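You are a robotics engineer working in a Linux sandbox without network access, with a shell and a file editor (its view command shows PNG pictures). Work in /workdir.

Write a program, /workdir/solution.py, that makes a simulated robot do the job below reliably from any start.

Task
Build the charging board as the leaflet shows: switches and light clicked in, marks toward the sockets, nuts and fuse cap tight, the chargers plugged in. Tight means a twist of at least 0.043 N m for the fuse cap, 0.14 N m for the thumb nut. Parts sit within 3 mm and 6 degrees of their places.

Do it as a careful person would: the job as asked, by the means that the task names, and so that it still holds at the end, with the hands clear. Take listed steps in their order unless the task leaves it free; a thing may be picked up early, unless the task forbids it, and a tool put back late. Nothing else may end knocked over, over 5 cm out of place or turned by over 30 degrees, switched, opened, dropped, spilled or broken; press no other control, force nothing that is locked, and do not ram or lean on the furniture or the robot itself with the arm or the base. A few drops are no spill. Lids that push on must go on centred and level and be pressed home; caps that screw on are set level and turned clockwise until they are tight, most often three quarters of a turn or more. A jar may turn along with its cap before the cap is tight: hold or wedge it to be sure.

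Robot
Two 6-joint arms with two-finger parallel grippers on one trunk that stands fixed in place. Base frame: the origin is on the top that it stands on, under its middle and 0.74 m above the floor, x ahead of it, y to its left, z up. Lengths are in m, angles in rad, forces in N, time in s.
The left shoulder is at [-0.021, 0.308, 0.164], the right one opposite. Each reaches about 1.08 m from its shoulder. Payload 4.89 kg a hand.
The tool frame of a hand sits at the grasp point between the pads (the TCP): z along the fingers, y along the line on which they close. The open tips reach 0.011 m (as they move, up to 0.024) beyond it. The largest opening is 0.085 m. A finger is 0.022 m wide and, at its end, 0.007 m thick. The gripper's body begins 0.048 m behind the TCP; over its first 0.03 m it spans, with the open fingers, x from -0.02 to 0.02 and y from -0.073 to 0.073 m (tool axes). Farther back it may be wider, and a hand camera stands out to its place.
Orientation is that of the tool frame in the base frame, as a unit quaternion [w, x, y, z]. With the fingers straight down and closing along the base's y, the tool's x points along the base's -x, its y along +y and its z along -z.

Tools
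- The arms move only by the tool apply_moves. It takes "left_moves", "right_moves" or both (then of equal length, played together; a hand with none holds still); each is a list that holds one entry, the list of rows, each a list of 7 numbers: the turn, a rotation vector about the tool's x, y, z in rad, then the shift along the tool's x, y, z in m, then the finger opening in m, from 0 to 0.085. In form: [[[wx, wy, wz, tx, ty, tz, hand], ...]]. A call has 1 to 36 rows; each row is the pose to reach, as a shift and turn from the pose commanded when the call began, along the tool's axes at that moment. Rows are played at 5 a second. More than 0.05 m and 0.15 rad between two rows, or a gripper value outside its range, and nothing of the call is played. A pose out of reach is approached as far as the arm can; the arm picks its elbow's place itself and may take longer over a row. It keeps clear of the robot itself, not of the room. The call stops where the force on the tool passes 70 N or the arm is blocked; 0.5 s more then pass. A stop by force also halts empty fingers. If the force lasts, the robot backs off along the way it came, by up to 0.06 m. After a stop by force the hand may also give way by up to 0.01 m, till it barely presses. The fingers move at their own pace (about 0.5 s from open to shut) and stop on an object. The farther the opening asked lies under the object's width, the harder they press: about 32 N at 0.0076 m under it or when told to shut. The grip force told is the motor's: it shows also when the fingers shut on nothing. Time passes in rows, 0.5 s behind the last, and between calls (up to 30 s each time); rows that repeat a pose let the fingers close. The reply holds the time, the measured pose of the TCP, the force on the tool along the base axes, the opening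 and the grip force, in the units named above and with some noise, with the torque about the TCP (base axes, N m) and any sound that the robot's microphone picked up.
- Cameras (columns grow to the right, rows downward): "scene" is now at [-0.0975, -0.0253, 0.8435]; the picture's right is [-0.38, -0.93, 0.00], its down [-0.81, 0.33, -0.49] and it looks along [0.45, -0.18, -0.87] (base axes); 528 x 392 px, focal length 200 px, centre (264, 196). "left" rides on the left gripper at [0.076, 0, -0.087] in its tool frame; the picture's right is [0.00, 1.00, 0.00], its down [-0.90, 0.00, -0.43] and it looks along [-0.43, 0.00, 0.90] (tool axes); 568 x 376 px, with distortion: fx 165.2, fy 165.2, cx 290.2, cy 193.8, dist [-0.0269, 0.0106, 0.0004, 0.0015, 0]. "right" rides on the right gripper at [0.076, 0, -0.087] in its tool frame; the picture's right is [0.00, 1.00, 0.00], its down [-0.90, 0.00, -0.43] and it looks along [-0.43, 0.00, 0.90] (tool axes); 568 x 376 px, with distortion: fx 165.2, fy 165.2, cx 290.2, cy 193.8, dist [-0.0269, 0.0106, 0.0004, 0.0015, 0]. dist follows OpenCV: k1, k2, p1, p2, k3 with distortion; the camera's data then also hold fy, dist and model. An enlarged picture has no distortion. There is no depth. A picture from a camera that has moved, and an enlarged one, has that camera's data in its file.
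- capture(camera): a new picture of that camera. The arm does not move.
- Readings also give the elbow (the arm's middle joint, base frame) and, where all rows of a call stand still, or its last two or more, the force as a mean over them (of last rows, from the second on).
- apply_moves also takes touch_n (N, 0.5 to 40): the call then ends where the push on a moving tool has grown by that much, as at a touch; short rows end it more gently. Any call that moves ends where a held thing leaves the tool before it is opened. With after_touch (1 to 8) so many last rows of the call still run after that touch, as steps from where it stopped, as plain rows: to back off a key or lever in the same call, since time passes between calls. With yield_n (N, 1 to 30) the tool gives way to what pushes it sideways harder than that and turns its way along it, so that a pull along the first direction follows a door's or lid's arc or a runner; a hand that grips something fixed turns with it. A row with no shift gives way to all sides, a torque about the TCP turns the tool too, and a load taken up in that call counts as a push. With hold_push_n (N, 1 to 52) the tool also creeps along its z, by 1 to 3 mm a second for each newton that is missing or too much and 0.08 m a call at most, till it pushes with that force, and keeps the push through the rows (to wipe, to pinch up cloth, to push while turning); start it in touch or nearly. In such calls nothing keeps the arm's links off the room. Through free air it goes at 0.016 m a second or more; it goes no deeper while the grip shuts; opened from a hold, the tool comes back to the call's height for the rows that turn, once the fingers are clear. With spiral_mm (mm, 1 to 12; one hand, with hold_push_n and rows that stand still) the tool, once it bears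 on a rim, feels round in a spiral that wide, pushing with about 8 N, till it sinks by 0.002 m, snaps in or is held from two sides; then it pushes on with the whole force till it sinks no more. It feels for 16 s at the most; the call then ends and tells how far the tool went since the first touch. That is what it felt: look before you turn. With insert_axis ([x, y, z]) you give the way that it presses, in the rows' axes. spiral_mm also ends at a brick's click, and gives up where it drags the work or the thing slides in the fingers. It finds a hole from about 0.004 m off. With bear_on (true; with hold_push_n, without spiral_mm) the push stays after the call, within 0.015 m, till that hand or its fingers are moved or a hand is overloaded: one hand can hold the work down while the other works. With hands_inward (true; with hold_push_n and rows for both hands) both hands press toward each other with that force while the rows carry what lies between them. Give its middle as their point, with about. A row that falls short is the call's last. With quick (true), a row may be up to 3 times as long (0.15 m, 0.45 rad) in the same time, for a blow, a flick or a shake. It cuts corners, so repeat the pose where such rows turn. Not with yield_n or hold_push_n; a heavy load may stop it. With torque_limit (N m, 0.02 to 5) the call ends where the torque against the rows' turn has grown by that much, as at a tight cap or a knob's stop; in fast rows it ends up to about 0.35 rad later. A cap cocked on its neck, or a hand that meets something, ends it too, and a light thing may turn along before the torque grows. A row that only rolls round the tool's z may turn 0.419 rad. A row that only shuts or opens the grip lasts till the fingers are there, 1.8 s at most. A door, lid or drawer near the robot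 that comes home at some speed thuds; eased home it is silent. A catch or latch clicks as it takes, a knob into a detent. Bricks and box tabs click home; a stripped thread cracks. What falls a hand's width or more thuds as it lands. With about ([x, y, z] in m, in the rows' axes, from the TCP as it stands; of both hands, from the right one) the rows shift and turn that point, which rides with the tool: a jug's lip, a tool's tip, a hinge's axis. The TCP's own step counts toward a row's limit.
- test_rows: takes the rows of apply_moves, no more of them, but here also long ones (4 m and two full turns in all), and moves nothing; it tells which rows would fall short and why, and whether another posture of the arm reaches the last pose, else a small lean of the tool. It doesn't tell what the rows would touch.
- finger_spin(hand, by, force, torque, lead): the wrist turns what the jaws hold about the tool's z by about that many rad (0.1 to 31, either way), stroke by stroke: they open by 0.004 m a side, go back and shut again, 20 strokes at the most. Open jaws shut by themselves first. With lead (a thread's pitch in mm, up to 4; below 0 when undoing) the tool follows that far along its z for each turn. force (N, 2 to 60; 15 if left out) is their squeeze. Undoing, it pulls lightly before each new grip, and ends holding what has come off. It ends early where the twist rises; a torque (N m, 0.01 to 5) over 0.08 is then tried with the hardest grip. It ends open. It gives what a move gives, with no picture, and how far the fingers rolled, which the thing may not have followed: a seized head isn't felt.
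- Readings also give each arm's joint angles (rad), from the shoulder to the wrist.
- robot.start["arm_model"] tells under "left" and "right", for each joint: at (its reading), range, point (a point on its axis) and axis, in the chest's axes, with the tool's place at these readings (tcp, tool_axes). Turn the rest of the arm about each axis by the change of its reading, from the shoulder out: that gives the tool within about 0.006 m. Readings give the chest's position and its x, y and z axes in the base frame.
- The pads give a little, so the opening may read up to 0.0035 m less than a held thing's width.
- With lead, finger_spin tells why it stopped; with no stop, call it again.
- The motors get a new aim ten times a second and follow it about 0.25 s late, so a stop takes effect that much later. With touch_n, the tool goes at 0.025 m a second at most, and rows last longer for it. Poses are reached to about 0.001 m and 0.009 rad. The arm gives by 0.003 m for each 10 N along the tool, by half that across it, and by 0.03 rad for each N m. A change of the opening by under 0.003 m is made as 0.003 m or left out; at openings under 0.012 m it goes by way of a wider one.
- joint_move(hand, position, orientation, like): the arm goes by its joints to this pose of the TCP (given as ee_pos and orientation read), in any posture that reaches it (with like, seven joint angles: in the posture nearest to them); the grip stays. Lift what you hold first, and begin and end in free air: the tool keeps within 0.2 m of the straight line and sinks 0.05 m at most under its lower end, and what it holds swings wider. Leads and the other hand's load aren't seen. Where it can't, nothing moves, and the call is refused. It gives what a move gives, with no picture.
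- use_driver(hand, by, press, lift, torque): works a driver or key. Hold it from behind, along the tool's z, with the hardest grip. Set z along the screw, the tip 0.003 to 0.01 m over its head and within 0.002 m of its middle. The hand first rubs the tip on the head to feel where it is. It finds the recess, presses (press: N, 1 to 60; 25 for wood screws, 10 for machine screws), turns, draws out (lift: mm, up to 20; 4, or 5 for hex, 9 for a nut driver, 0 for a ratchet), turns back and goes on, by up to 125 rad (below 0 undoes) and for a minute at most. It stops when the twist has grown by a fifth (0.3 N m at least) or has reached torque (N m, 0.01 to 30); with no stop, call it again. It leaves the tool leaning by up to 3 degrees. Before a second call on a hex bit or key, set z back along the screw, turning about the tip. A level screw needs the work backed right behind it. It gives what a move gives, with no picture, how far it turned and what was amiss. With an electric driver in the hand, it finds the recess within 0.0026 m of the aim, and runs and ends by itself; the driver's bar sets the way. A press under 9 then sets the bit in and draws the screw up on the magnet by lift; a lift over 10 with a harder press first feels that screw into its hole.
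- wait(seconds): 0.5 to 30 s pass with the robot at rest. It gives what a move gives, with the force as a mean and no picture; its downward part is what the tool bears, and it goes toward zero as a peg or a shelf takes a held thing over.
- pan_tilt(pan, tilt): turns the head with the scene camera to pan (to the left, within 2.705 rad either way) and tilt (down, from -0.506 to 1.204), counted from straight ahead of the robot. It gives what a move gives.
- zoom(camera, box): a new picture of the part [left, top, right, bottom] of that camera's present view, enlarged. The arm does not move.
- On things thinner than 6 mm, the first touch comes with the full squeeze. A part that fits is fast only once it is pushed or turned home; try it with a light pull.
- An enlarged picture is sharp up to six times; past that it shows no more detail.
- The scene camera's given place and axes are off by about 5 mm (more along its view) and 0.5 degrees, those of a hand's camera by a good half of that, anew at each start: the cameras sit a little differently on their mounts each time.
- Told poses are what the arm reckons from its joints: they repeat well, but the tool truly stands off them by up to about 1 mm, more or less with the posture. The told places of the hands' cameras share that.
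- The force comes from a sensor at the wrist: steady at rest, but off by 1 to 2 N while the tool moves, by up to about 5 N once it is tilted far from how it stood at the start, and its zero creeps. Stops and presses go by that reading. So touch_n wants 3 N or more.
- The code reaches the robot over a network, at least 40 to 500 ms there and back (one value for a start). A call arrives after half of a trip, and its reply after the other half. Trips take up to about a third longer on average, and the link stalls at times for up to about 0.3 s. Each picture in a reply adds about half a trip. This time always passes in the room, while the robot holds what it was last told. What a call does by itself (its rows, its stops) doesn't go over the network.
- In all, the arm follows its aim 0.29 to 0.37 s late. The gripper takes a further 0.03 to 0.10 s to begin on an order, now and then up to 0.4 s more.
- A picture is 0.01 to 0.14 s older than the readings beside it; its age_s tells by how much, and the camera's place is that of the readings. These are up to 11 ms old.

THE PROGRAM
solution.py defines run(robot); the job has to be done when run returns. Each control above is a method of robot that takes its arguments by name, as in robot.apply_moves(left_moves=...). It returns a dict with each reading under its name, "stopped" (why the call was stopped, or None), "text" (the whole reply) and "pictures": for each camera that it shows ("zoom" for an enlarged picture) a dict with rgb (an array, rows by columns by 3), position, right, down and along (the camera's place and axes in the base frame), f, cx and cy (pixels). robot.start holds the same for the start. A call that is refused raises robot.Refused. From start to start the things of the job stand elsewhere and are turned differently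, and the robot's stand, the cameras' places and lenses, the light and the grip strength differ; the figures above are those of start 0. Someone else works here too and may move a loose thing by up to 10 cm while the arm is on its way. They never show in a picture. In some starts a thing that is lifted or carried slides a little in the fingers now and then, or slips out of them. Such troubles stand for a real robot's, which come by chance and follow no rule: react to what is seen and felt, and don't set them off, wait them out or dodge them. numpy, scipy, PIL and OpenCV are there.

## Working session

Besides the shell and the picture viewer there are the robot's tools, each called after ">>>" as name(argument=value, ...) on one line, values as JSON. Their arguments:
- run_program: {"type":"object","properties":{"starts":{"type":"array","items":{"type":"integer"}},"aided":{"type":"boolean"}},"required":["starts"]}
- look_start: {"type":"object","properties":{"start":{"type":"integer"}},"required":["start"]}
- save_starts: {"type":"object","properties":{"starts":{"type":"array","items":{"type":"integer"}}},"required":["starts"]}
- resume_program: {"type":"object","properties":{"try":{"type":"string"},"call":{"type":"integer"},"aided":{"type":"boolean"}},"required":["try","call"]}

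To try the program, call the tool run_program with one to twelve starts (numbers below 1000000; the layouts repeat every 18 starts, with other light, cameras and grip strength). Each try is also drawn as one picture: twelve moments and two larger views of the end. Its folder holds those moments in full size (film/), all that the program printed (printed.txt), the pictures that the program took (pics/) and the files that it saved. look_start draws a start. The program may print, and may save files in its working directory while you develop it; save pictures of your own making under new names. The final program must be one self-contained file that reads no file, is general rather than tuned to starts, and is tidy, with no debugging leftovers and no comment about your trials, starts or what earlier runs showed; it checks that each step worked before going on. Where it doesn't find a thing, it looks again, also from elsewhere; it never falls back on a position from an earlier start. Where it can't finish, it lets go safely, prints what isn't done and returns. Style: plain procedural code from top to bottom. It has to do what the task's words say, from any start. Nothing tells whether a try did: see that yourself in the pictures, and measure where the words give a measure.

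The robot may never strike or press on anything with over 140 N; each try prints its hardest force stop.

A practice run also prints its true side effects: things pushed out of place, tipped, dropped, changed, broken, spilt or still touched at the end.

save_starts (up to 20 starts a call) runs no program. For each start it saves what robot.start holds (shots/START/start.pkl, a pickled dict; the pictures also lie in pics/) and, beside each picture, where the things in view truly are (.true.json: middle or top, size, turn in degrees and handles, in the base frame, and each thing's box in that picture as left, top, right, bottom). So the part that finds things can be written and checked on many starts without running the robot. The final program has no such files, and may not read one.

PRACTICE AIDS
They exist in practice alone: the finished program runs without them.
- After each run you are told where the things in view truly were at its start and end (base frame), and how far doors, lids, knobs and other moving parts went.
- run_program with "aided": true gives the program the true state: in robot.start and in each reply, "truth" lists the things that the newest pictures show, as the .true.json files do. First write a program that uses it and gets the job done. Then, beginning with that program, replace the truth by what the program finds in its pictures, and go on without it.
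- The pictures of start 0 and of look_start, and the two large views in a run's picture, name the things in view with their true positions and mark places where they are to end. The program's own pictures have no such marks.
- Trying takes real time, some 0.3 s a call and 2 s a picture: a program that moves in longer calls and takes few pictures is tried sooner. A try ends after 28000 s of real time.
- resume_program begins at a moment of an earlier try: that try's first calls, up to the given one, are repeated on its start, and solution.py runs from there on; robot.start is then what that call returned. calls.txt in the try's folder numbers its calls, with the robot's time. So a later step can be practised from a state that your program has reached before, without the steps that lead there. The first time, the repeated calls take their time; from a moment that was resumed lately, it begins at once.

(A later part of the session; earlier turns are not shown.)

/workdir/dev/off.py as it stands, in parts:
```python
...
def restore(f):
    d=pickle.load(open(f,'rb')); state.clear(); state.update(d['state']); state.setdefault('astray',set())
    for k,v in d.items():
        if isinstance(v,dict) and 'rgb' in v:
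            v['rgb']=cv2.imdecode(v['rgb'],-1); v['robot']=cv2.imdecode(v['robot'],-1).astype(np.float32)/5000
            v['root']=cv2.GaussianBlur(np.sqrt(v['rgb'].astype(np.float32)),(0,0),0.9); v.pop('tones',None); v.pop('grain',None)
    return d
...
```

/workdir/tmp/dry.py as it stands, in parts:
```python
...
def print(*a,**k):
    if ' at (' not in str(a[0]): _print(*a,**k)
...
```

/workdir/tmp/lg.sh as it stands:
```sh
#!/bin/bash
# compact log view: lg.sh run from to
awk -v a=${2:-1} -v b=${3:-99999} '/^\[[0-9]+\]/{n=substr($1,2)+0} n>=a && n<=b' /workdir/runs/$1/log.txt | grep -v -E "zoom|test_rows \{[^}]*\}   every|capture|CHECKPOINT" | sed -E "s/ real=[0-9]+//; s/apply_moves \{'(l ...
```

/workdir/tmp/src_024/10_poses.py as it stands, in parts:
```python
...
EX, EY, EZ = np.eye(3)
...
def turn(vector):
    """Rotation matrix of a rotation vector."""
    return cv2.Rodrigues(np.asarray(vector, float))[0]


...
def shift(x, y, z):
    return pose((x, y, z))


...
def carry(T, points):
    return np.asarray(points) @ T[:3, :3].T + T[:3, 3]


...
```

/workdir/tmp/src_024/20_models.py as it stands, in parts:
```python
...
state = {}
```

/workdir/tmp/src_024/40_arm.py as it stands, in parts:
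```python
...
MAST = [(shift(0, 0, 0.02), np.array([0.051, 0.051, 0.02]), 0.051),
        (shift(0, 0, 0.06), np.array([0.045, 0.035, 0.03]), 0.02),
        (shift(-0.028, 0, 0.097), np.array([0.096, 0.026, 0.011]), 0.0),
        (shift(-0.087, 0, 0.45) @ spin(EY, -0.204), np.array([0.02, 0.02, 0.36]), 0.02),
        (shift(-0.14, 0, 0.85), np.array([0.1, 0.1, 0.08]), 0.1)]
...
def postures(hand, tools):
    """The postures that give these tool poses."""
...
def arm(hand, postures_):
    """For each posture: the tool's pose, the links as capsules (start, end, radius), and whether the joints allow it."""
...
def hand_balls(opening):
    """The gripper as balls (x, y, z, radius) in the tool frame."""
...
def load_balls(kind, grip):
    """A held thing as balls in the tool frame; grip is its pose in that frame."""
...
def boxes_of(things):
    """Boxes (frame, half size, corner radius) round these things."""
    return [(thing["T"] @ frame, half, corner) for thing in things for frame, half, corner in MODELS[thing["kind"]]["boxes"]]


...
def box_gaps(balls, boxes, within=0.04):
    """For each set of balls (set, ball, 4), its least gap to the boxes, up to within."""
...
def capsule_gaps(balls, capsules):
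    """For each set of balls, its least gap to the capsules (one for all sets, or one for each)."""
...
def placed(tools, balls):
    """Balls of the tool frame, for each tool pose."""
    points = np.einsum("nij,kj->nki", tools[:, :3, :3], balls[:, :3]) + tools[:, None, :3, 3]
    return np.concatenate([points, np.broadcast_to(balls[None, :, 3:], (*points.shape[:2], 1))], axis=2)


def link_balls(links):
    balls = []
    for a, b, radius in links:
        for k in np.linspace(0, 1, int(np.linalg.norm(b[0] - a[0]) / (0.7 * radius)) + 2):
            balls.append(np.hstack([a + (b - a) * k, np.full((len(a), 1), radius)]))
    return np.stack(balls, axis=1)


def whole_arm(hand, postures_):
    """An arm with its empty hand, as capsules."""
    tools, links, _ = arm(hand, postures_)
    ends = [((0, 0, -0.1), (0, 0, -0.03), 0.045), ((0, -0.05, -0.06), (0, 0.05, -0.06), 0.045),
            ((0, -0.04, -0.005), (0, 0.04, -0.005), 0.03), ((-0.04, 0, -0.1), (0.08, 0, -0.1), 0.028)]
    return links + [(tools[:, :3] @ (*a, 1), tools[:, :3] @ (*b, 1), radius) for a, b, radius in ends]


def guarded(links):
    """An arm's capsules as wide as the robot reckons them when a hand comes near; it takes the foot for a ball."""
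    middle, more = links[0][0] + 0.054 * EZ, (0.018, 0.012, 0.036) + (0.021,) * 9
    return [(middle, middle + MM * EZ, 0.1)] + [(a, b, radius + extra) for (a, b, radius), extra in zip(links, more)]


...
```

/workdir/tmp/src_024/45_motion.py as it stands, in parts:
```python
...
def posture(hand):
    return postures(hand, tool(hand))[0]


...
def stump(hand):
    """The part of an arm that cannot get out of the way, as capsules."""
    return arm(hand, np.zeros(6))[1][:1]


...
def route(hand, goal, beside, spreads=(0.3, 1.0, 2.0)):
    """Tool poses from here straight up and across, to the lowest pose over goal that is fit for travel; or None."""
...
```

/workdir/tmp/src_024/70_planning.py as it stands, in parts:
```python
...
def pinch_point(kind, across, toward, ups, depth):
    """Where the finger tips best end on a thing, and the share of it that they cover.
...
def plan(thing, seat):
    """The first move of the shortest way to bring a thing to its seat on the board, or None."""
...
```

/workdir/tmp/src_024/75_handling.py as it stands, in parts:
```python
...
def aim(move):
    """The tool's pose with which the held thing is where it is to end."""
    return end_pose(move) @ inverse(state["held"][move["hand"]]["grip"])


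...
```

View /workdir/runs/024_start62/film.png

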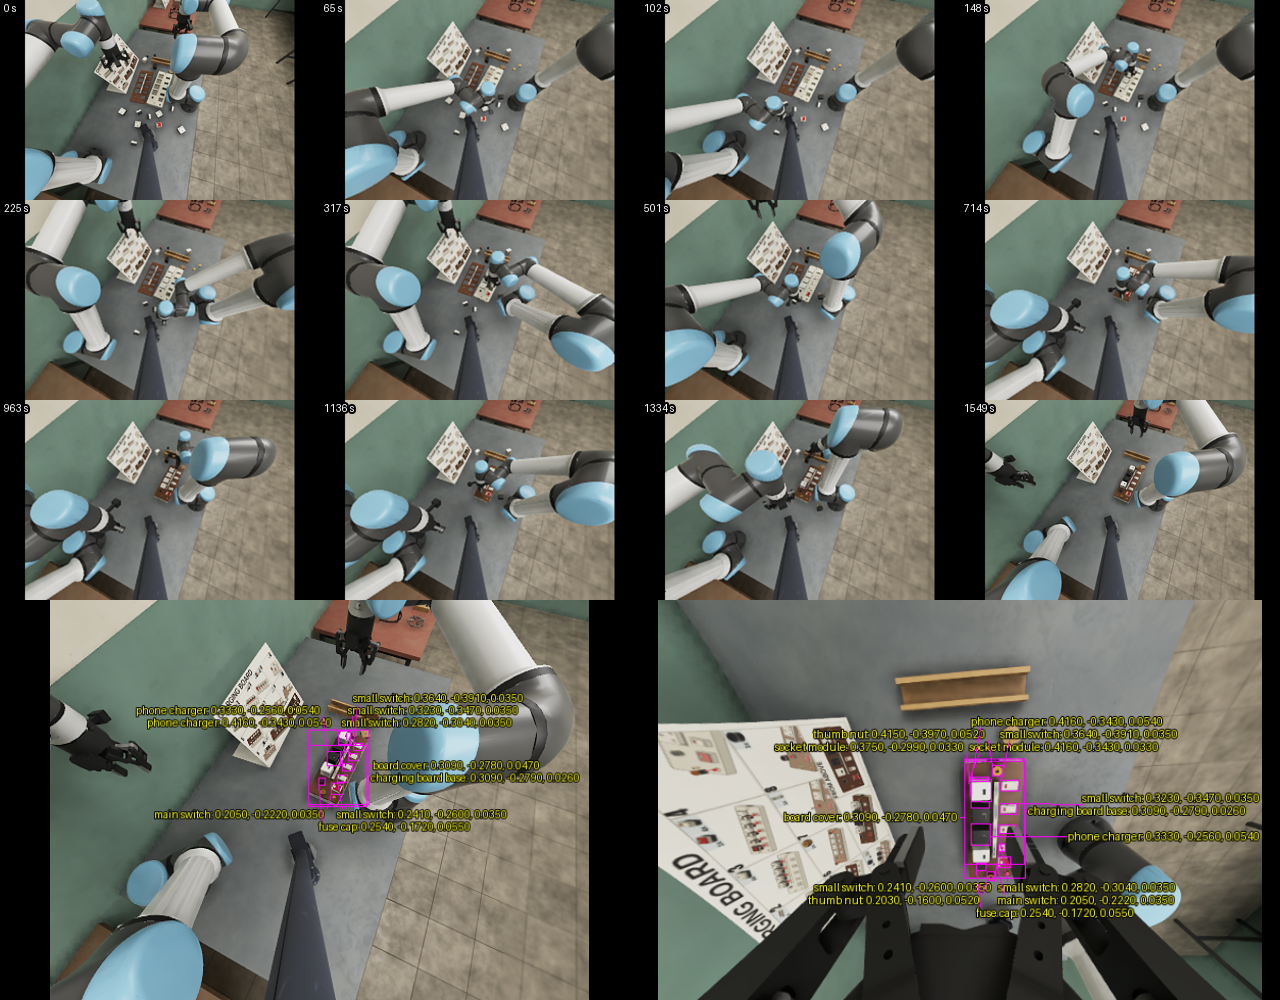

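```bash
cd /workdir; export OMP_NUM_THREADS=1; grep -H -E "was blocked|leant on" runs/*/log.txt | sed -E 's/ real=[0-9]+//; s/the commanded pose is now the measured one//g' | cut -c1-330; grep -h -B3 "was blocked" runs/024_start58/log.txt | cut -c1-200 | head; cat > tmp/t61.py <<'E'
exec(open('/workdir/dev/off.py').read())
for f,hand,pos in [('runs/024_start62/0440_sight.pkl','right',[0.551,-0.4692,0.0721]),('runs/024_start54/0560_sight.pkl','right',[0.662,-0.4903,0.0946]),('runs/024_start58/0171_sight.pkl','left',[0.2192,-0.1422,0.026]),('runs/019_start36/0362_sight.pkl','left',[0.2843,0.0055,0.0272])]:
    try: d=restore(f)
    except Exception as e: print(f,e); continue
    T=aim(d['move']); print(f,'aim',T[:3,3],'z',T[:3,2],'x',T[:3,0]); T=T.copy(); T[:3,3]=pos
    q=postures(hand,T); print('  posture',q, 'told joints',state['reply'][hand+'_joint angles'],'elbow',state['reply'][hand+'_elbow'],'model elbow at sight',arm(hand,posture(hand))[1][2][1], arm(hand,posture(hand))[1][4][0])
    links=arm(hand,q)[1]
    for i,l in enumerate(links):
        b=link_balls([l]); g=[(round(box_gaps(b,boxes_of([t]),0.2)[0],3),t['kind']) for t in state['things']]
        print('  ',i,l[0][0],l[1][0],'table %.3f'%(b[...,2]-b[...,3]).min(),sorted(g)[:1],'mast %.3f'%box_gaps(b,MAST,0.2)[0],'room %.3f'%box_gaps(b,state['room'],0.2)[0])
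E
python tmp/t61.py
```

```text
runs/019_start36/log.txt:[475] t=1287.3 apply_moves {'right_moves': 6, 'touch_n': 3.0} p=[ 0.6658 -0.4966  0.0559] F=[2.5, 4.1, 1.1] M=[-0.03, 0.29, -0.43] o=0.044 g=37.5  the right forearm leant on something, up to 35 N | hardest press of base, trunk or arm so far: 35 N
runs/019_start36/log.txt:[476] t=1288.7 apply_moves {'right_moves': 1} p=[ 0.6665 -0.496   0.0562] F=[2.7, 3.7, 2.1] M=[0.07, 0.34, -0.45] o=0.0557 g=0.0  the right forearm leant on something, up to 41 N | hardest press of base, trunk or arm so far: 41 N
runs/019_start36/log.txt:[477] t=1290.4 apply_moves {'right_moves': 3} p=[ 0.6651 -0.4963  0.0972] F=[3.0, 3.8, 1.7] M=[0.01, 0.35, -0.51] o=0.0557 g=0.2  the right forearm leant on something, up to 41 N | hardest press of base, trunk or arm so far: 41 N
runs/021_start38/log.txt:[363] t=637.1 apply_moves {'left_moves': 7, 'touch_n': 3.0} p=[0.2843 0.0055 0.0272] F=[-0.6, -1.3, 1.0] M=[0.16, 0.0, 0.17] o=0.038 g=25.9 STOP stopped in row 7 (left hand): the arm was blocked (forearm on something outside);  the left forearm leant on something, up to 29 N | stops so far: 1 | stopped i
runs/023_start47/log.txt:[96] t=228.8 apply_moves {'right_moves': 24} p=[0.2071 0.0414 0.1053] F=[1.8, -3.0, 1.4] M=[0.22, -0.11, -0.32] o=0.0499 g=31.2  the right upper arm leant on something, up to 19 N
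runs/024_start54/log.txt:[561] t=1355.6 apply_moves {'right_moves': 7, 'touch_n': 3.0} p=[ 0.662  -0.4903  0.0946] F=[-1.6, -1.5, 1.7] M=[0.31, -0.01, 0.22] o=0.0439 g=23.5 STOP stopped in row 6 (right hand): the arm was blocked (forearm on something outside);  the right forearm leant on something, up to 73 N | hardest press of 
runs/024_start54/log.txt:[562] t=1358.3 apply_moves {'right_moves': 5, 'touch_n': 3.0} p=[ 0.6616 -0.4898  0.0939] F=[-1.5, -1.6, 1.8] M=[0.34, -0.01, 0.23] o=0.0439 g=23.5 STOP stopped in row 4 (right hand): the arm was blocked (forearm on something outside);  the right forearm leant on something, up to 75 N | hardest press of 
runs/024_start58/log.txt:[172] t=311.3 apply_moves {'left_moves': 7, 'touch_n': 3.0} p=[ 0.2192 -0.1422  0.026 ] F=[-3.3, 0.2, -1.6] M=[-0.12, -0.17, 0.45] o=0.0379 g=29.7 STOP stopped in row 7 (left hand): the arm was blocked (forearm on something outside);  the left forearm leant on something, up to 70 N | hardest press of bas
runs/024_start58/log.txt:[173] t=312.5 apply_moves {'left_moves': 1} p=[ 0.2192 -0.1422  0.0261] F=[-3.4, 0.3, -1.3] M=[-0.12, -0.18, 0.46] o=0.0499 g=0.0  the left forearm leant on something, up to 10 N | hardest press of base, trunk or arm so far: 69 N | stops so far: 1
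runs/024_start62/log.txt:[265] t=527.9 apply_moves {'left_moves': 7, 'touch_n': 3.0} p=[0.2432 0.0465 0.0255] F=[-4.2, 1.3, -1.5] M=[-0.24, -0.6, 0.03] o=0.038 g=35.2 STOP stopped in row 7 (left hand): the force on the tool changed by as much as was asked; the commanded pose now lies on the row's line, as far along as the tool g
runs/024_start62/log.txt:[441] t=1186.1 apply_moves {'right_moves': 6, 'touch_n': 3.0} p=[ 0.551  -0.4692  0.0721] F=[-0.3, 0.8, -2.2] M=[-0.18, -0.09, 0.01] o=0.0439 g=35.8 STOP stopped in row 6 (right hand): the arm was blocked (forearm on something outside);  the right forearm leant on something, up to 68 N | hardest press of
runs/024_start62/log.txt:[442] t=1189.0 apply_moves {'right_moves': 3, 'touch_n': 3.0} p=[ 0.5522 -0.4704  0.0719] F=[-0.9, 0.6, -2.2] M=[-0.19, -0.14, 0.09] o=0.0439 g=35.7 STOP stopped in row 3 (right hand): the arm was blocked (forearm on something outside);  the right forearm leant on something, up to 73 N | hardest press of
[170] t=306.5 real=650 apply_moves {'left_moves': 21} p=[ 0.2192 -0.1423  0.1044] F=[-2.5, 0.3, -1.4] M=[-0.09, -0.15, 0.36] o=0.0379 g=29.4  
[171] t=306.5 real=651 zoom {'camera': 'left', 'box': [197, 178, 382, 300]}   
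    sight small switch in hand [ 0.08 -0.03  0.01] rot [0.   0.09 0.03] sup 0.85 
[172] t=311.3 real=658 apply_moves {'left_moves': 7, 'touch_n': 3.0} p=[ 0.2192 -0.1422  0.026 ] F=[-3.3, 0.2, -1.6] M=[-0.12, -0.17, 0.45] o=0.0379 g=29.7 STOP stopped in row 7 (left hand): the arm w
runs/024_start62/0440_sight.pkl aim [ 0.5534 -0.4686  0.0552] z [ 0.3293 -0.8    -0.5015] x [-0.1922  0.4633 -0.8651]
  posture [[ 0.0254  0.4896  0.0721 -0.5519  2.5118  0.9183]] told joints [0.028, 0.419, 0.0, 2.302, 3.269, 2.51, 0.925] elbow [0.233, -0.408, 0.5521] model elbow at sight [[ 0.2295 -0.2778  0.5522]] [[ 0.2327 -0.4088  0.5522]]
   0 [ 0.06 -0.42  0.  ] [ 0.06  -0.42   0.184] table -0.064 [(np.float64(0.046), 'black charger')] mast -0.067 room 0.200
   1 [ 0.059 -0.38   0.164] [ 0.056  -0.2621  0.164 ] table 0.102 [(np.float64(0.08), 'black charger')] mast 0.062 room 0.200
   2 [ 0.0565 -0.282   0.164 ] [ 0.2877 -0.2762  0.5205] table 0.112 [(np.float64(0.096), 'black charger')] mast 0.086 room 0.200
   3 [ 0.2907 -0.3941  0.5205] [ 0.2874 -0.2642  0.5205] table 0.459 [(np.float64(0.2), 'base')] mast 0.200 room 0.200
   4 [ 0.291  -0.4071  0.5205] [ 0.3894 -0.4046  0.1411] table 0.099 [(np.float64(0.039), 'thumb nut')] mast 0.200 room 0.200
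   5 [ 0.3899 -0.4246  0.1411] [ 0.3863 -0.2847  0.1411] table 0.099 [(np.float64(0.039), 'thumb nut')] mast 0.200 room 0.200
   6 [ 0.3777 -0.2779  0.1358] [ 0.4798 -0.2753  0.1988] table 0.094 [(np.float64(0.046), 'socket')] mast 0.200 room 0.200
   7 [ 0.4647 -0.2595  0.2036] [ 0.5042 -0.3555  0.1434] table 0.101 [(np.float64(0.061), 'cover')] mast 0.200 room 0.200
runs/024_start54/0560_sight.pkl aim [ 0.6606 -0.4892  0.0552] z [ 0.3543 -0.8391 -0.4128] x [-0.1611  0.3801 -0.9108]
  posture [[-0.0023  0.6022  0.0946 -0.7119  2.5649  0.7704]] told joints [-0.033, 0.574, 0.0, 2.011, 3.199, 2.473, 0.834] elbow [0.291, -0.4201, 0.5211] model elbow at sight [[ 0.2954 -0.2895  0.5207]] [[ 0.2912 -0.4205  0.5207]]
   0 [ 0.06 -0.42  0.  ] [ 0.06  -0.42   0.184] table -0.064 [(np.float64(0.101), 'black charger')] mast -0.067 room 0.200
   1 [ 0.0601 -0.38    0.164 ] [ 0.0604 -0.262   0.164 ] table 0.102 [(np.float64(0.115), 'cover')] mast 0.062 room 0.200
   2 [ 0.0603 -0.282   0.164 ] [ 0.3378 -0.2826  0.4859] table 0.112 [(np.float64(0.125), 'cover')] mast 0.086 room 0.200
   3 [ 0.3376 -0.4006  0.4859] [ 0.3379 -0.2706  0.4859] table 0.424 [(np.float64(0.2), 'base')] mast 0.200 room 0.200
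   4 [ 0.3375 -0.4136  0.4859] [ 0.5002 -0.414   0.1292] table 0.087 [(np.float64(0.036), 'thumb nut')] mast 0.200 room 0.200
   5 [ 0.5002 -0.434   0.1292] [ 0.5005 -0.294   0.1292] table 0.087 [(np.float64(0.03), 'thumb nut')] mast 0.200 room 0.200
   6 [ 0.4929 -0.287   0.1227] [ 0.5838 -0.2872  0.2011] table 0.081 [(np.float64(0.059), 'cover')] mast 0.200 room 0.200
   7 [ 0.5691 -0.2704  0.2028] [ 0.6117 -0.3711  0.1533] table 0.111 [(np.float64(0.094), 'white charger')] mast 0.200 room 0.200
runs/024_start58/0171_sight.pkl aim [ 0.2197 -0.1417  0.0243] z [-0.0003 -0.8638 -0.5039] x [ 0.0005 -0.5039  0.8638]
  posture [[ 0.7938  0.5125  0.026  -0.8849  0.9199  2.682 ]] told joints [0.796, 0.529, 0.0, 2.393, 3.81, 0.923, 2.679] elbow [0.2054, 0.2621, 0.531] model elbow at sight [[0.1115 0.1706 0.5312]] [[0.205  0.2624 0.5312]]
   0 [0.06 0.42 0.  ] [0.06  0.42  0.184] table -0.064 [(np.float64(0.2), 'base')] mast -0.067 room 0.165
   1 [0.0315 0.392  0.164 ] [-0.0527  0.3092  0.164 ] table 0.102 [(np.float64(0.2), 'base')] mast 0.062 room 0.200
   2 [-0.0384  0.3232  0.164 ] [0.1737 0.1076 0.4626] table 0.112 [(np.float64(0.2), 'base')] mast 0.086 room 0.200
   3 [0.2578 0.1903 0.4626] [0.1651 0.0992 0.4626] table 0.401 [(np.float64(0.2), 'base')] mast 0.186 room 0.189
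   4 [0.2671 0.1995 0.4626] [0.2654 0.2011 0.0706] table 0.029 [(np.float64(0.198), 'small switch')] mast 0.183 room 0.196
   5 [0.2797 0.2151 0.0706] [0.1799 0.117  0.0706] table 0.029 [(np.float64(0.093), 'small switch')] mast 0.103 room 0.176
   6 [0.1704 0.1166 0.0629] [0.2237 0.0624 0.1557] table 0.021 [(np.float64(0.087), 'small switch')] mast 0.096 room 0.200
   7 [0.2193 0.0842 0.1581] [ 0.2192 -0.0195  0.0976] table 0.056 [(np.float64(0.043), 'small switch')] mast 0.109 room 0.200
runs/019_start36/0362_sight.pkl [Errno 2] No such file or directory: 'runs/019_start36/0362_sight.pkl'
```

```bash
cd /workdir; export OMP_NUM_THREADS=1; grep "^\[265\]" runs/024_start62/log.txt | cut -c300-; cat > tmp/t61.py <<'E'
exec(open('/workdir/dev/off.py').read())
def surf(t):
    P=[]
    for fr,h,c in boxes_of([t]):
        g=np.stack(np.meshgrid(*[np.linspace(-x,x,int(2*x/0.004)+2) for x in h]),-1).reshape(-1,3)
        if c: g=g[np.hypot(g[:,0],g[:,1])<=c*1.05]
        P.append(carry(fr,g))
    return np.vstack(P)
for f,hand,pos in [('024_start62/0440','right',[0.551,-0.4692,0.0721]),('024_start54/0560','right',[0.662,-0.4903,0.0946]),('024_start58/0171','left',[0.2192,-0.1422,0.026]),('024_start62/0264','left',[0.2432,0.0465,0.0255]),('021_start38/0362','left',[0.2843,0.0055,0.0272]),('019_start36/0474','right',[0.6658,-0.4966,0.0559])]:
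    try: d=restore('runs/'+f+'_sight.pkl')
    except Exception as e: print(f,e); continue
    T=aim(d['move']).copy(); T[:3,3]=pos
    q=postures(hand,T); links=arm(hand,q)[1]
    elbow,knee=links[4][0][0],links[4][1][0]; al=(knee-elbow)/np.linalg.norm(knee-elbow); side=links[5][1][0]-links[5][0][0]; side/=np.linalg.norm(side)
    ahead=links[6][1][0]-links[6][0][0]; ahead/=np.linalg.norm(ahead); w1=knee+0.127*side; w2=w1+0.1*ahead
    print(f,'posture',q[0].round(2),'knee',knee.round(3),'along',al.round(2),'ahead',ahead.round(2))
    g=np.stack(np.meshgrid(np.arange(-.2,.2,.004),np.arange(-.2,.2,.004),0.),-1).reshape(-1,3)+knee*(1,1,0)
    for name,P in [('table',g)]+[(t['kind'],surf(t)) for t in state['things'] if not any(t is h for h in state['held'].values())]:
        for lab,o,ax in (('knee',knee,al),('w1',w1,ahead),('w2',w2,ahead)):
            D=P-o; k=np.linalg.norm(D,axis=1).argmin()
            if np.linalg.norm(D[k])<0.1: print('    %-14s %-4s dist %.3f  along %.3f side %.3f normal %.3f'%(name,lab,np.linalg.norm(D[k]),D[k]@ax,D[k]@side,D[k]@np.cross(ax,side)))
E
python tmp/t61.py
```

```text
ng as the tool got the left forearm leant on something, up to 15 N | stopped in row 7 (left hand): the force on the tool changed by as much as was asked; the commanded pose now lies on the row's line, as far along as the tool got
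024_start62/0440 posture [ 0.03  0.49  0.07 -0.55  2.51  0.92] knee [ 0.389 -0.405  0.141] along [ 0.25  0.01 -0.97] ahead [0.85 0.02 0.52]
    cover          knee dist 0.087  along 0.082 side 0.021 normal -0.018
    cover          w1   dist 0.097  along -0.052 side -0.000 normal -0.082
    base           knee dist 0.090  along 0.090 side 0.004 normal 0.000
    socket         w1   dist 0.098  along -0.068 side 0.021 normal -0.068
    socket         w1   dist 0.093  along -0.051 side -0.002 normal -0.078
    small switch   knee dist 0.091  along 0.083 side 0.014 normal -0.034
    thumb nut      knee dist 0.082  along 0.081 side 0.002 normal -0.005
024_start54/0560 posture [-0.    0.6   0.09 -0.71  2.56  0.77] knee [ 0.5   -0.414  0.129] along [ 0.41 -0.   -0.91] ahead [ 0.76 -0.    0.65]
    cover          knee dist 0.085  along 0.049 side -0.021 normal -0.066
    base           knee dist 0.089  along 0.059 side -0.040 normal -0.053
    socket         knee dist 0.081  along 0.072 side 0.004 normal -0.038
    thumb nut      knee dist 0.079  along 0.053 side -0.032 normal -0.049
024_start58/0171 posture [ 0.79  0.51  0.03 -0.88  0.92  2.68] knee [0.265 0.201 0.071] along [-0.  0. -1.] ahead [ 0.44 -0.45  0.77]
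    table          knee dist 0.071  along 0.071 side -0.000 normal -0.000
    table          w1   dist 0.071  along -0.056 side 0.000 normal 0.043
024_start62/0264 posture [ 1.13  0.42  0.03 -0.91  2.19 -2.71] knee [0.138 0.236 0.068] along [-0.13  0.29 -0.95] ahead [ 0.26 -0.56  0.79]
    table          knee dist 0.068  along 0.065 side -0.000 normal -0.021
    table          w1   dist 0.068  along -0.055 side 0.000 normal 0.040
021_start38/0362 posture [ 1.07  0.47  0.03 -0.93  2.14 -2.76] knee [0.174 0.199 0.069] along [-0.07  0.13 -0.99] ahead [ 0.29 -0.53  0.8 ]
    table          knee dist 0.069  along 0.069 side -0.000 normal -0.011
    table          w1   dist 0.069  along -0.056 side 0.000 normal 0.040
019_start36/0474 posture [-0.03  0.61  0.06 -0.62  2.48  0.84] knee [ 0.5   -0.427  0.119] along [ 0.4  -0.01 -0.92] ahead [ 0.81 -0.03  0.58]
    cover          knee dist 0.075  along 0.069 side 0.002 normal -0.029
    cover          w1   dist 0.098  along -0.080 side -0.045 normal -0.035
    base           knee dist 0.077  along 0.050 side -0.031 normal -0.049
    thumb nut      knee dist 0.067  along 0.046 side -0.028 normal -0.040
    small switch   knee dist 0.095  along 0.043 side -0.024 normal -0.081
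```

```bash
cd /workdir; export OMP_NUM_THREADS=1; W=330 tmp/lg.sh 023_start47 88 98; sed -n '96p' runs/023_start47/calls.txt | cut -c1-400; ls runs/023_start47/ | grep -E "^009"; grep -c "leant" runs/*/log.txt | grep -v ":0"
```

```text
[89] t=211.7 r8} p=[ 0.0957 -0.2618 0.096 ] F=[1.8, -3.0, 3.9] o=0.066 g=0.0 
 inspect socket True at [ 0.0776 -0.2801 0.015 ] up [0. 0. 1.] moved [ 1.19 -1.34 0. ] rot [ 0. 0. -0.84] sup 0.96
 plan socket [ 0.0776 -0.2801 0.015 ] 1.5s (right, [0.18, 0.04, 0.0], tilt 46, up then 1, w 50 o 66 cost 4.5)
[92] t=219.4 r6, touch_n: 5.0} p=[ 0.0961 -0.2626 0.0258] F=[2.0, -2.9, 4.0] o=0.066 g=0.2 
[93] t=221.5 r1} p=[ 0.0961 -0.2626 0.0261] F=[2.0, -3.0, 4.2] o=0.0499 g=32.2 
 took socket in hand [ 0.55 -0.59 1.25] rot [-0.06 0.1 0.1 ] sup 0.67 TRUE d=[1. 2.1 0.3] z=[0.0, 0.03] tilt=0
[96] t=228.8 r24} p=[0.2071 0.0414 0.1053] F=[1.8, -3.0, 1.4] o=0.0499 g=31.2 the right upper arm leant on something, up to 19 N
 sight socket in hand [-13.09 0.26 -1.72] rot [0. 8.73 0.01] sup 0.25 
[98] t=234.2 r7, touch_n: 3.0} p=[0.195 0.0406 0.0589] F=[1.8, -1.8, 3.0] o=0.0499 g=31.1 TOUCH row 5
 off [-0.43 1.1 26.21] rot [0.03 0.25 0.03]
96 228.8 s apply_moves
0090_inspect.jpg
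0090_inspect.pkl
0094_took.jpg
0094_took.pkl
0097_sight.jpg
0097_sight.pkl
runs/019_start36/log.txt:3
runs/021_start38/log.txt:1
runs/023_start47/log.txt:1
runs/024_start54/log.txt:2
runs/024_start58/log.txt:2
runs/024_start62/log.txt:3
```

```bash
cd /workdir; export OMP_NUM_THREADS=1; cat > tmp/t62.py <<'E'
exec(open('/workdir/dev/off.py').read())
m=restore('runs/023_start47/0097_sight.pkl')['move']
d=restore('runs/023_start47/0094_took.pkl'); hand='right'
tools=route(hand,aim(m),stump('left')); print(len(tools))
L=whole_arm('left',posture('left')); print('left',posture('left'))
for T in tools:
    q=postures(hand,T); links=arm(hand,q)[1]; b=link_balls(links[2:3]); b2=link_balls(links[3:4]); b1=link_balls(links[1:2])
    g=[(round(float(box_gaps(np.concatenate([b,b2,b1],1),boxes_of([t]),0.3)[0]),3),t['kind']) for t in state['things']]
    print(q[0].round(2),'mast %.3f %.3f %.3f'%(box_gaps(b1,MAST[:5],0.3)[0],box_gaps(b,MAST[:5],0.3)[0],box_gaps(b2,MAST[:5],0.3)[0]),'left %.3f'%capsule_gaps(np.concatenate([b,b2],1),L)[0],sorted(g)[0],'hand-upper %.3f'%capsule_gaps(placed(T[None],np.vstack([hand_balls(0.05),load_balls('socket',state['held'][hand]['grip'])])),links[1:3])[0], 'load-upper %.3f'%capsule_gaps(placed(T[None],np.vstack([load_balls('socket',state['held'][hand]['grip'])])),links[1:3])[0])
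E
python tmp/t62.py
```

```text
24
left [ 0.5957  0.702   0.3479 -0.0045  1.5652 -0.4282]
[ 0.6   0.12  0.04  0.79  1.67 -0.1 ] mast 0.203 0.229 0.228 left 0.408 (0.088, 'socket') hand-upper 0.048 load-upper 0.074
[ 0.6   0.12  0.06  0.79  1.67 -0.1 ] mast 0.203 0.229 0.236 left 0.427 (0.088, 'socket') hand-upper 0.050 load-upper 0.058
[ 0.6   0.12  0.08  0.79  1.67 -0.1 ] mast 0.203 0.229 0.244 left 0.444 (0.088, 'socket') hand-upper 0.044 load-upper 0.044
[ 0.6   0.12  0.1   0.79  1.67 -0.1 ] mast 0.203 0.229 0.253 left 0.455 (0.088, 'socket') hand-upper 0.031 load-upper 0.031
[ 0.6   0.12  0.12  0.79  1.67 -0.1 ] mast 0.203 0.229 0.261 left 0.464 (0.088, 'socket') hand-upper 0.020 load-upper 0.020
[ 0.6   0.12  0.14  0.79  1.67 -0.1 ] mast 0.203 0.229 0.269 left 0.471 (0.088, 'socket') hand-upper 0.011 load-upper 0.011
[ 0.6   0.12  0.16  0.79  1.67 -0.1 ] mast 0.203 0.229 0.277 left 0.476 (0.088, 'socket') hand-upper 0.006 load-upper 0.006
[ 0.6   0.12  0.17  0.79  1.67 -0.1 ] mast 0.203 0.229 0.283 left 0.481 (0.088, 'socket') hand-upper 0.003 load-upper 0.003
[ 0.6   0.12  0.19  0.79  1.67 -0.1 ] mast 0.203 0.229 0.289 left 0.481 (0.088, 'socket') hand-upper 0.003 load-upper 0.003
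[ 0.6   0.12  0.21  0.79  1.67 -0.1 ] mast 0.203 0.229 0.293 left 0.481 (0.088, 'socket') hand-upper 0.007 load-upper 0.007
[ 0.6   0.12  0.23  0.79  1.67 -0.1 ] mast 0.203 0.229 0.297 left 0.481 (0.088, 'socket') hand-upper 0.015 load-upper 0.015
[ 0.6   0.12  0.25  0.79  1.67 -0.1 ] mast 0.203 0.229 0.300 left 0.481 (0.088, 'socket') hand-upper 0.026 load-upper 0.026
[ 0.6   0.12  0.27  0.79  1.67 -0.1 ] mast 0.203 0.229 0.300 left 0.481 (0.088, 'socket') hand-upper 0.039 load-upper 0.039
[ 0.6   0.12  0.27  0.79  1.67 -0.1 ] mast 0.203 0.229 0.300 left 0.481 (0.088, 'socket') hand-upper 0.039 load-upper 0.039
[ 0.61  0.15  0.25  0.78  1.61 -0.03] mast 0.204 0.230 0.280 left 0.480 (0.089, 'socket') hand-upper 0.054 load-upper 0.054
[0.63 0.18 0.23 0.76 1.54 0.05] mast 0.206 0.231 0.261 left 0.464 (0.09, 'socket') hand-upper 0.077 load-upper 0.077
[0.64 0.22 0.21 0.75 1.48 0.12] mast 0.207 0.232 0.244 left 0.444 (0.091, 'socket') hand-upper 0.104 load-upper 0.104
[0.66 0.25 0.2  0.73 1.41 0.19] mast 0.208 0.233 0.231 left 0.415 (0.092, 'socket') hand-upper 0.134 load-upper 0.134
[0.67 0.28 0.18 0.72 1.34 0.26] mast 0.210 0.234 0.222 left 0.386 (0.092, 'socket') hand-upper 0.167 load-upper 0.167
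[0.68 0.31 0.16 0.7  1.28 0.33] mast 0.211 0.233 0.216 left 0.357 (0.093, 'socket') hand-upper 0.203 load-upper 0.203
[0.7  0.35 0.14 0.69 1.21 0.41] mast 0.212 0.224 0.207 left 0.329 (0.094, 'socket') hand-upper 0.241 load-upper 0.241
[0.71 0.38 0.12 0.67 1.14 0.48] mast 0.214 0.216 0.199 left 0.301 (0.095, 'socket') hand-upper 0.280 load-upper 0.280
[0.72 0.41 0.11 0.66 1.08 0.55] mast 0.215 0.208 0.193 left 0.274 (0.096, 'socket') hand-upper 0.315 load-upper 0.320
[0.72 0.41 0.11 0.66 1.08 0.55] mast 0.215 0.208 0.193 left 0.274 (0.096, 'socket') hand-upper 0.315 load-upper 0.320
```

```bash
cd /workdir; export OMP_NUM_THREADS=1; cat > tmp/t63.py <<'E'
exec(open('/workdir/dev/off.py').read())
d=restore('runs/024_start62/0502_inspect.pkl'); th=state['things'][d['index']]; seat=shift(0,0.033,0.048)
R=whole_arm('right',posture('right')); print(posture('right'))
for i in range(5):
    m=plan(th,seat); q=postures('left',m['pick']); f=placed(m['pick'][None],hand_balls(m['opening']))
    L=link_balls(arm('left',q)[1][4:]); W=link_balls(whole_arm('left',q))
    print(q.round(2),'hand vs guarded',[round(float(capsule_gaps(f,[c])[0]),3) for c in guarded(R)[:5]],'links',[round(float(capsule_gaps(L,[c])[0]),3) for c in guarded(R)[:5]],'mast %.3f %.3f %.3f'%(box_gaps(f,MAST[:5],.2)[0],box_gaps(L,MAST[:5],.2)[0],box_gaps(link_balls(arm('left',q)[1][1:4]),MAST[:5],.2)[0]), 'room %.3f'%capsule_gaps(W,R[1:])[0])
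    state['barred']['left'].append(q[0])
for kind in ('thumb nut','fuse cap','pilot light','fuse'):
    up=EX
    print(kind)
    for across in (EY,):
        for then in (EZ,):
            for lean in (0,.13,-.13,.26,-.26):
                toward=turn(across*lean)@-(up+then); toward/=np.linalg.norm(toward)
                print('  ',lean,pinch_point(kind,across,toward,(up,then),1))
E
python tmp/t63.py; W=200 N=22 tmp/lg.sh 024_start54 475
```

```text
[-2.8005  0.249   0.3507 -0.002   1.5707 -0.4618]
[[ 1.64  0.68  0.03 -0.12  2.35 -1.74]] hand vs guarded [0.003, 0.021, 0.099, 0.175, 0.347] links [0.076, 0.082, 0.132, 0.214, 0.345] mast 0.135 0.022 0.055 room 0.087
[[ 1.6   0.68  0.03 -0.12  2.22 -1.77]] hand vs guarded [0.001, 0.019, 0.091, 0.169, 0.337] links [0.072, 0.072, 0.121, 0.204, 0.32] mast 0.139 0.040 0.061 room 0.082
[[ 1.64  0.68  0.03 -0.12  2.35  1.4 ]] hand vs guarded [0.003, 0.021, 0.099, 0.175, 0.385] links [0.076, 0.082, 0.132, 0.214, 0.345] mast 0.135 0.022 0.055 room 0.087
[[ 1.56  0.68  0.03 -0.11  2.09 -1.8 ]] hand vs guarded [0.002, 0.02, 0.083, 0.162, 0.326] links [0.068, 0.062, 0.11, 0.194, 0.294] mast 0.145 0.059 0.066 room 0.075
[[ 1.6   0.68  0.03 -0.12  2.22  1.38]] hand vs guarded [0.001, 0.019, 0.091, 0.169, 0.371] links [0.072, 0.072, 0.121, 0.204, 0.32] mast 0.139 0.040 0.061 room 0.082
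thumb nut
   0 (array([0.003, 0.   , 0.011]), np.float64(0.26666666666666666))
   0.13 (array([0.002, 0.   , 0.012]), np.float64(0.2))
   -0.13 (array([0.004, 0.   , 0.01 ]), np.float64(0.3333333333333333))
   0.26 (array([0.001, 0.   , 0.013]), np.float64(0.13333333333333333))
   -0.26 (array([0.005, 0.   , 0.009]), np.float64(0.4666666666666667))
fuse cap
   0 (array([-0.001,  0.   ,  0.011]), np.float64(0.4))
   0.13 (array([-0.002,  0.   ,  0.013]), np.float64(0.4))
   -0.13 (array([0.  , 0.  , 0.01]), np.float64(0.4))
   0.26 (array([-0.003,  0.   ,  0.013]), np.float64(0.5333333333333333))
   -0.26 (array([0.001, 0.   , 0.01 ]), np.float64(0.4))
pilot light
   0 (array([0.004, 0.   , 0.011]), np.float64(0.2))
   0.13 (array([0.003, 0.   , 0.013]), np.float64(0.2))
   -0.13 (array([0.005, 0.   , 0.011]), np.float64(0.2))
   0.26 (array([0.002, 0.   , 0.013]), np.float64(0.2))
   -0.26 (array([0.006, 0.   , 0.014]), np.float64(0.26666666666666666))
fuse
   0 (array([0.011, 0.   , 0.011]), np.float64(0.0))
   0.13 (array([0.017, 0.   , 0.013]), np.float64(0.0))
   -0.13 (array([0.01 , 0.   , 0.013]), np.float64(0.0))
   0.26 (array([0.024, 0.   , 0.014]), np.float64(0.0))
   -0.26 (array([0.011, 0.   , 0.019]), np.float64(0.0))
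[475] t=1018.7 r6, touch_n: 5.0} p=[ 0.4283 -0.5876 0.0278] F=[-0.2, -0.8, 0.0] o=0.038 g=0.0 
[476] t=1019.9 r1} p=[ 0.4283 -0.5877 0.0278] F=[-0.3, -1.0, 0.1] o=0.022 g=23.7 
 took thumb nut in hand [-0.08 0.32 1. ] rot [-0.01 -0.05 0.01] sup 0.77 
[479] t=1026.1 r24} p=[ 0.484 -0.5554 0.1103] F=[-1.0, -1.3, 0.7] o=0.0216 g=23.9 
 sight thumb nut in hand [-0.54 0.08 0. ] rot [ 0.01 0.06 -0.01] sup 0.89 
[481] t=1031.0 r7, touch_n: 3.0} p=[ 0.4825 -0.5533 0.0303] F=[-1.0, -0.8, 1.1] o=0.0216 g=24.1 TOUCH row 7
 off [ 0.62 0.34 -0.28] rot [ 0.22 -0.15 -0.36]
[482] t=1032.2 r1} p=[ 0.4825 -0.5533 0.0302] F=[-1.0, -0.8, 1.2] o=0.0337 g=0.1 
[483] t=1033.6 r3} p=[ 0.4828 -0.5535 0.0756] F=[-1.4, -1.1, 0.2] o=0.0337 g=0.0 
 plan thumb nut [ 0.5 -0.56 0.0085] 0.0s (right, FINAL, tilt 0, up then 1, w 22 o 38 cost 4.3)
[485] t=1036.4 r9} p=[ 0.4994 -0.5599 0.1047] F=[-0.4, 0.0, -0.4] o=0.0448 g=0.1 
 inspect thumb nut True at [ 0.4987 -0.5596 0.0085] up [0. 0. 1.] moved [1.33 0.11 0. ] rot [0. 0. 4.81] sup 0.93
 plan thumb nut [ 0.4987 -0.5596 0.0085] 0.0s (right, FINAL, tilt 0, up then 1, w 22 o 38 cost 4.0)
[488] t=1041.4 r6, touch_n: 5.0} p=[ 0.4997 -0.5601 0.0346] F=[-0.6, -0.1, 0.4] o=0.0376 g=0.0 
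[489] t=1042.5 r1} p=[ 0.4996 -0.5601 0.0347] F=[-0.9, 0.4, 0.8] o=0.022 g=24.1 
 took thumb nut in hand [ 1.21 0.59 -0.04] rot [-0. 0.03 0. ] sup 0.96 
[492] t=1045.9 r10} p=[ 0.4757 -0.4593 0.1185] F=[-0.3, -0.6, -0.6] o=0.022 g=23.4 
 sight thumb nut in hand [-0.01 0.03 0. ] rot [0. 0.01 0. ] sup 0.93 carrier moved [-1.75 -0.52 0. ] rot [0. 0. 0.13] sup 0.86
[494] t=1048.6 r4, touch_n: 5.0} p=[ 0.4748 -0.4582 0.0921] F=[-0.8, -0.6, 0.0] o=0.022 g=23.6 
 sight thumb nut in hand [-0.01 -0.01 0. ] rot [-0. 0.02 -0. ] sup 0.97 carrier moved [-0.23 0.1 0. ] rot [ 0. 0. -0.05] sup 0.85
[496] t=1050.7 r3, touch_n: 4.0} p=[ 0.474 -0.4579 0.0847] F=[-0.7, 0.3, 0.7] o=0.022 g=24.3 TOUCH row 2
 off [-0.66 -0.18 6. ] rot [-0.14 0.28 -0.13]
```

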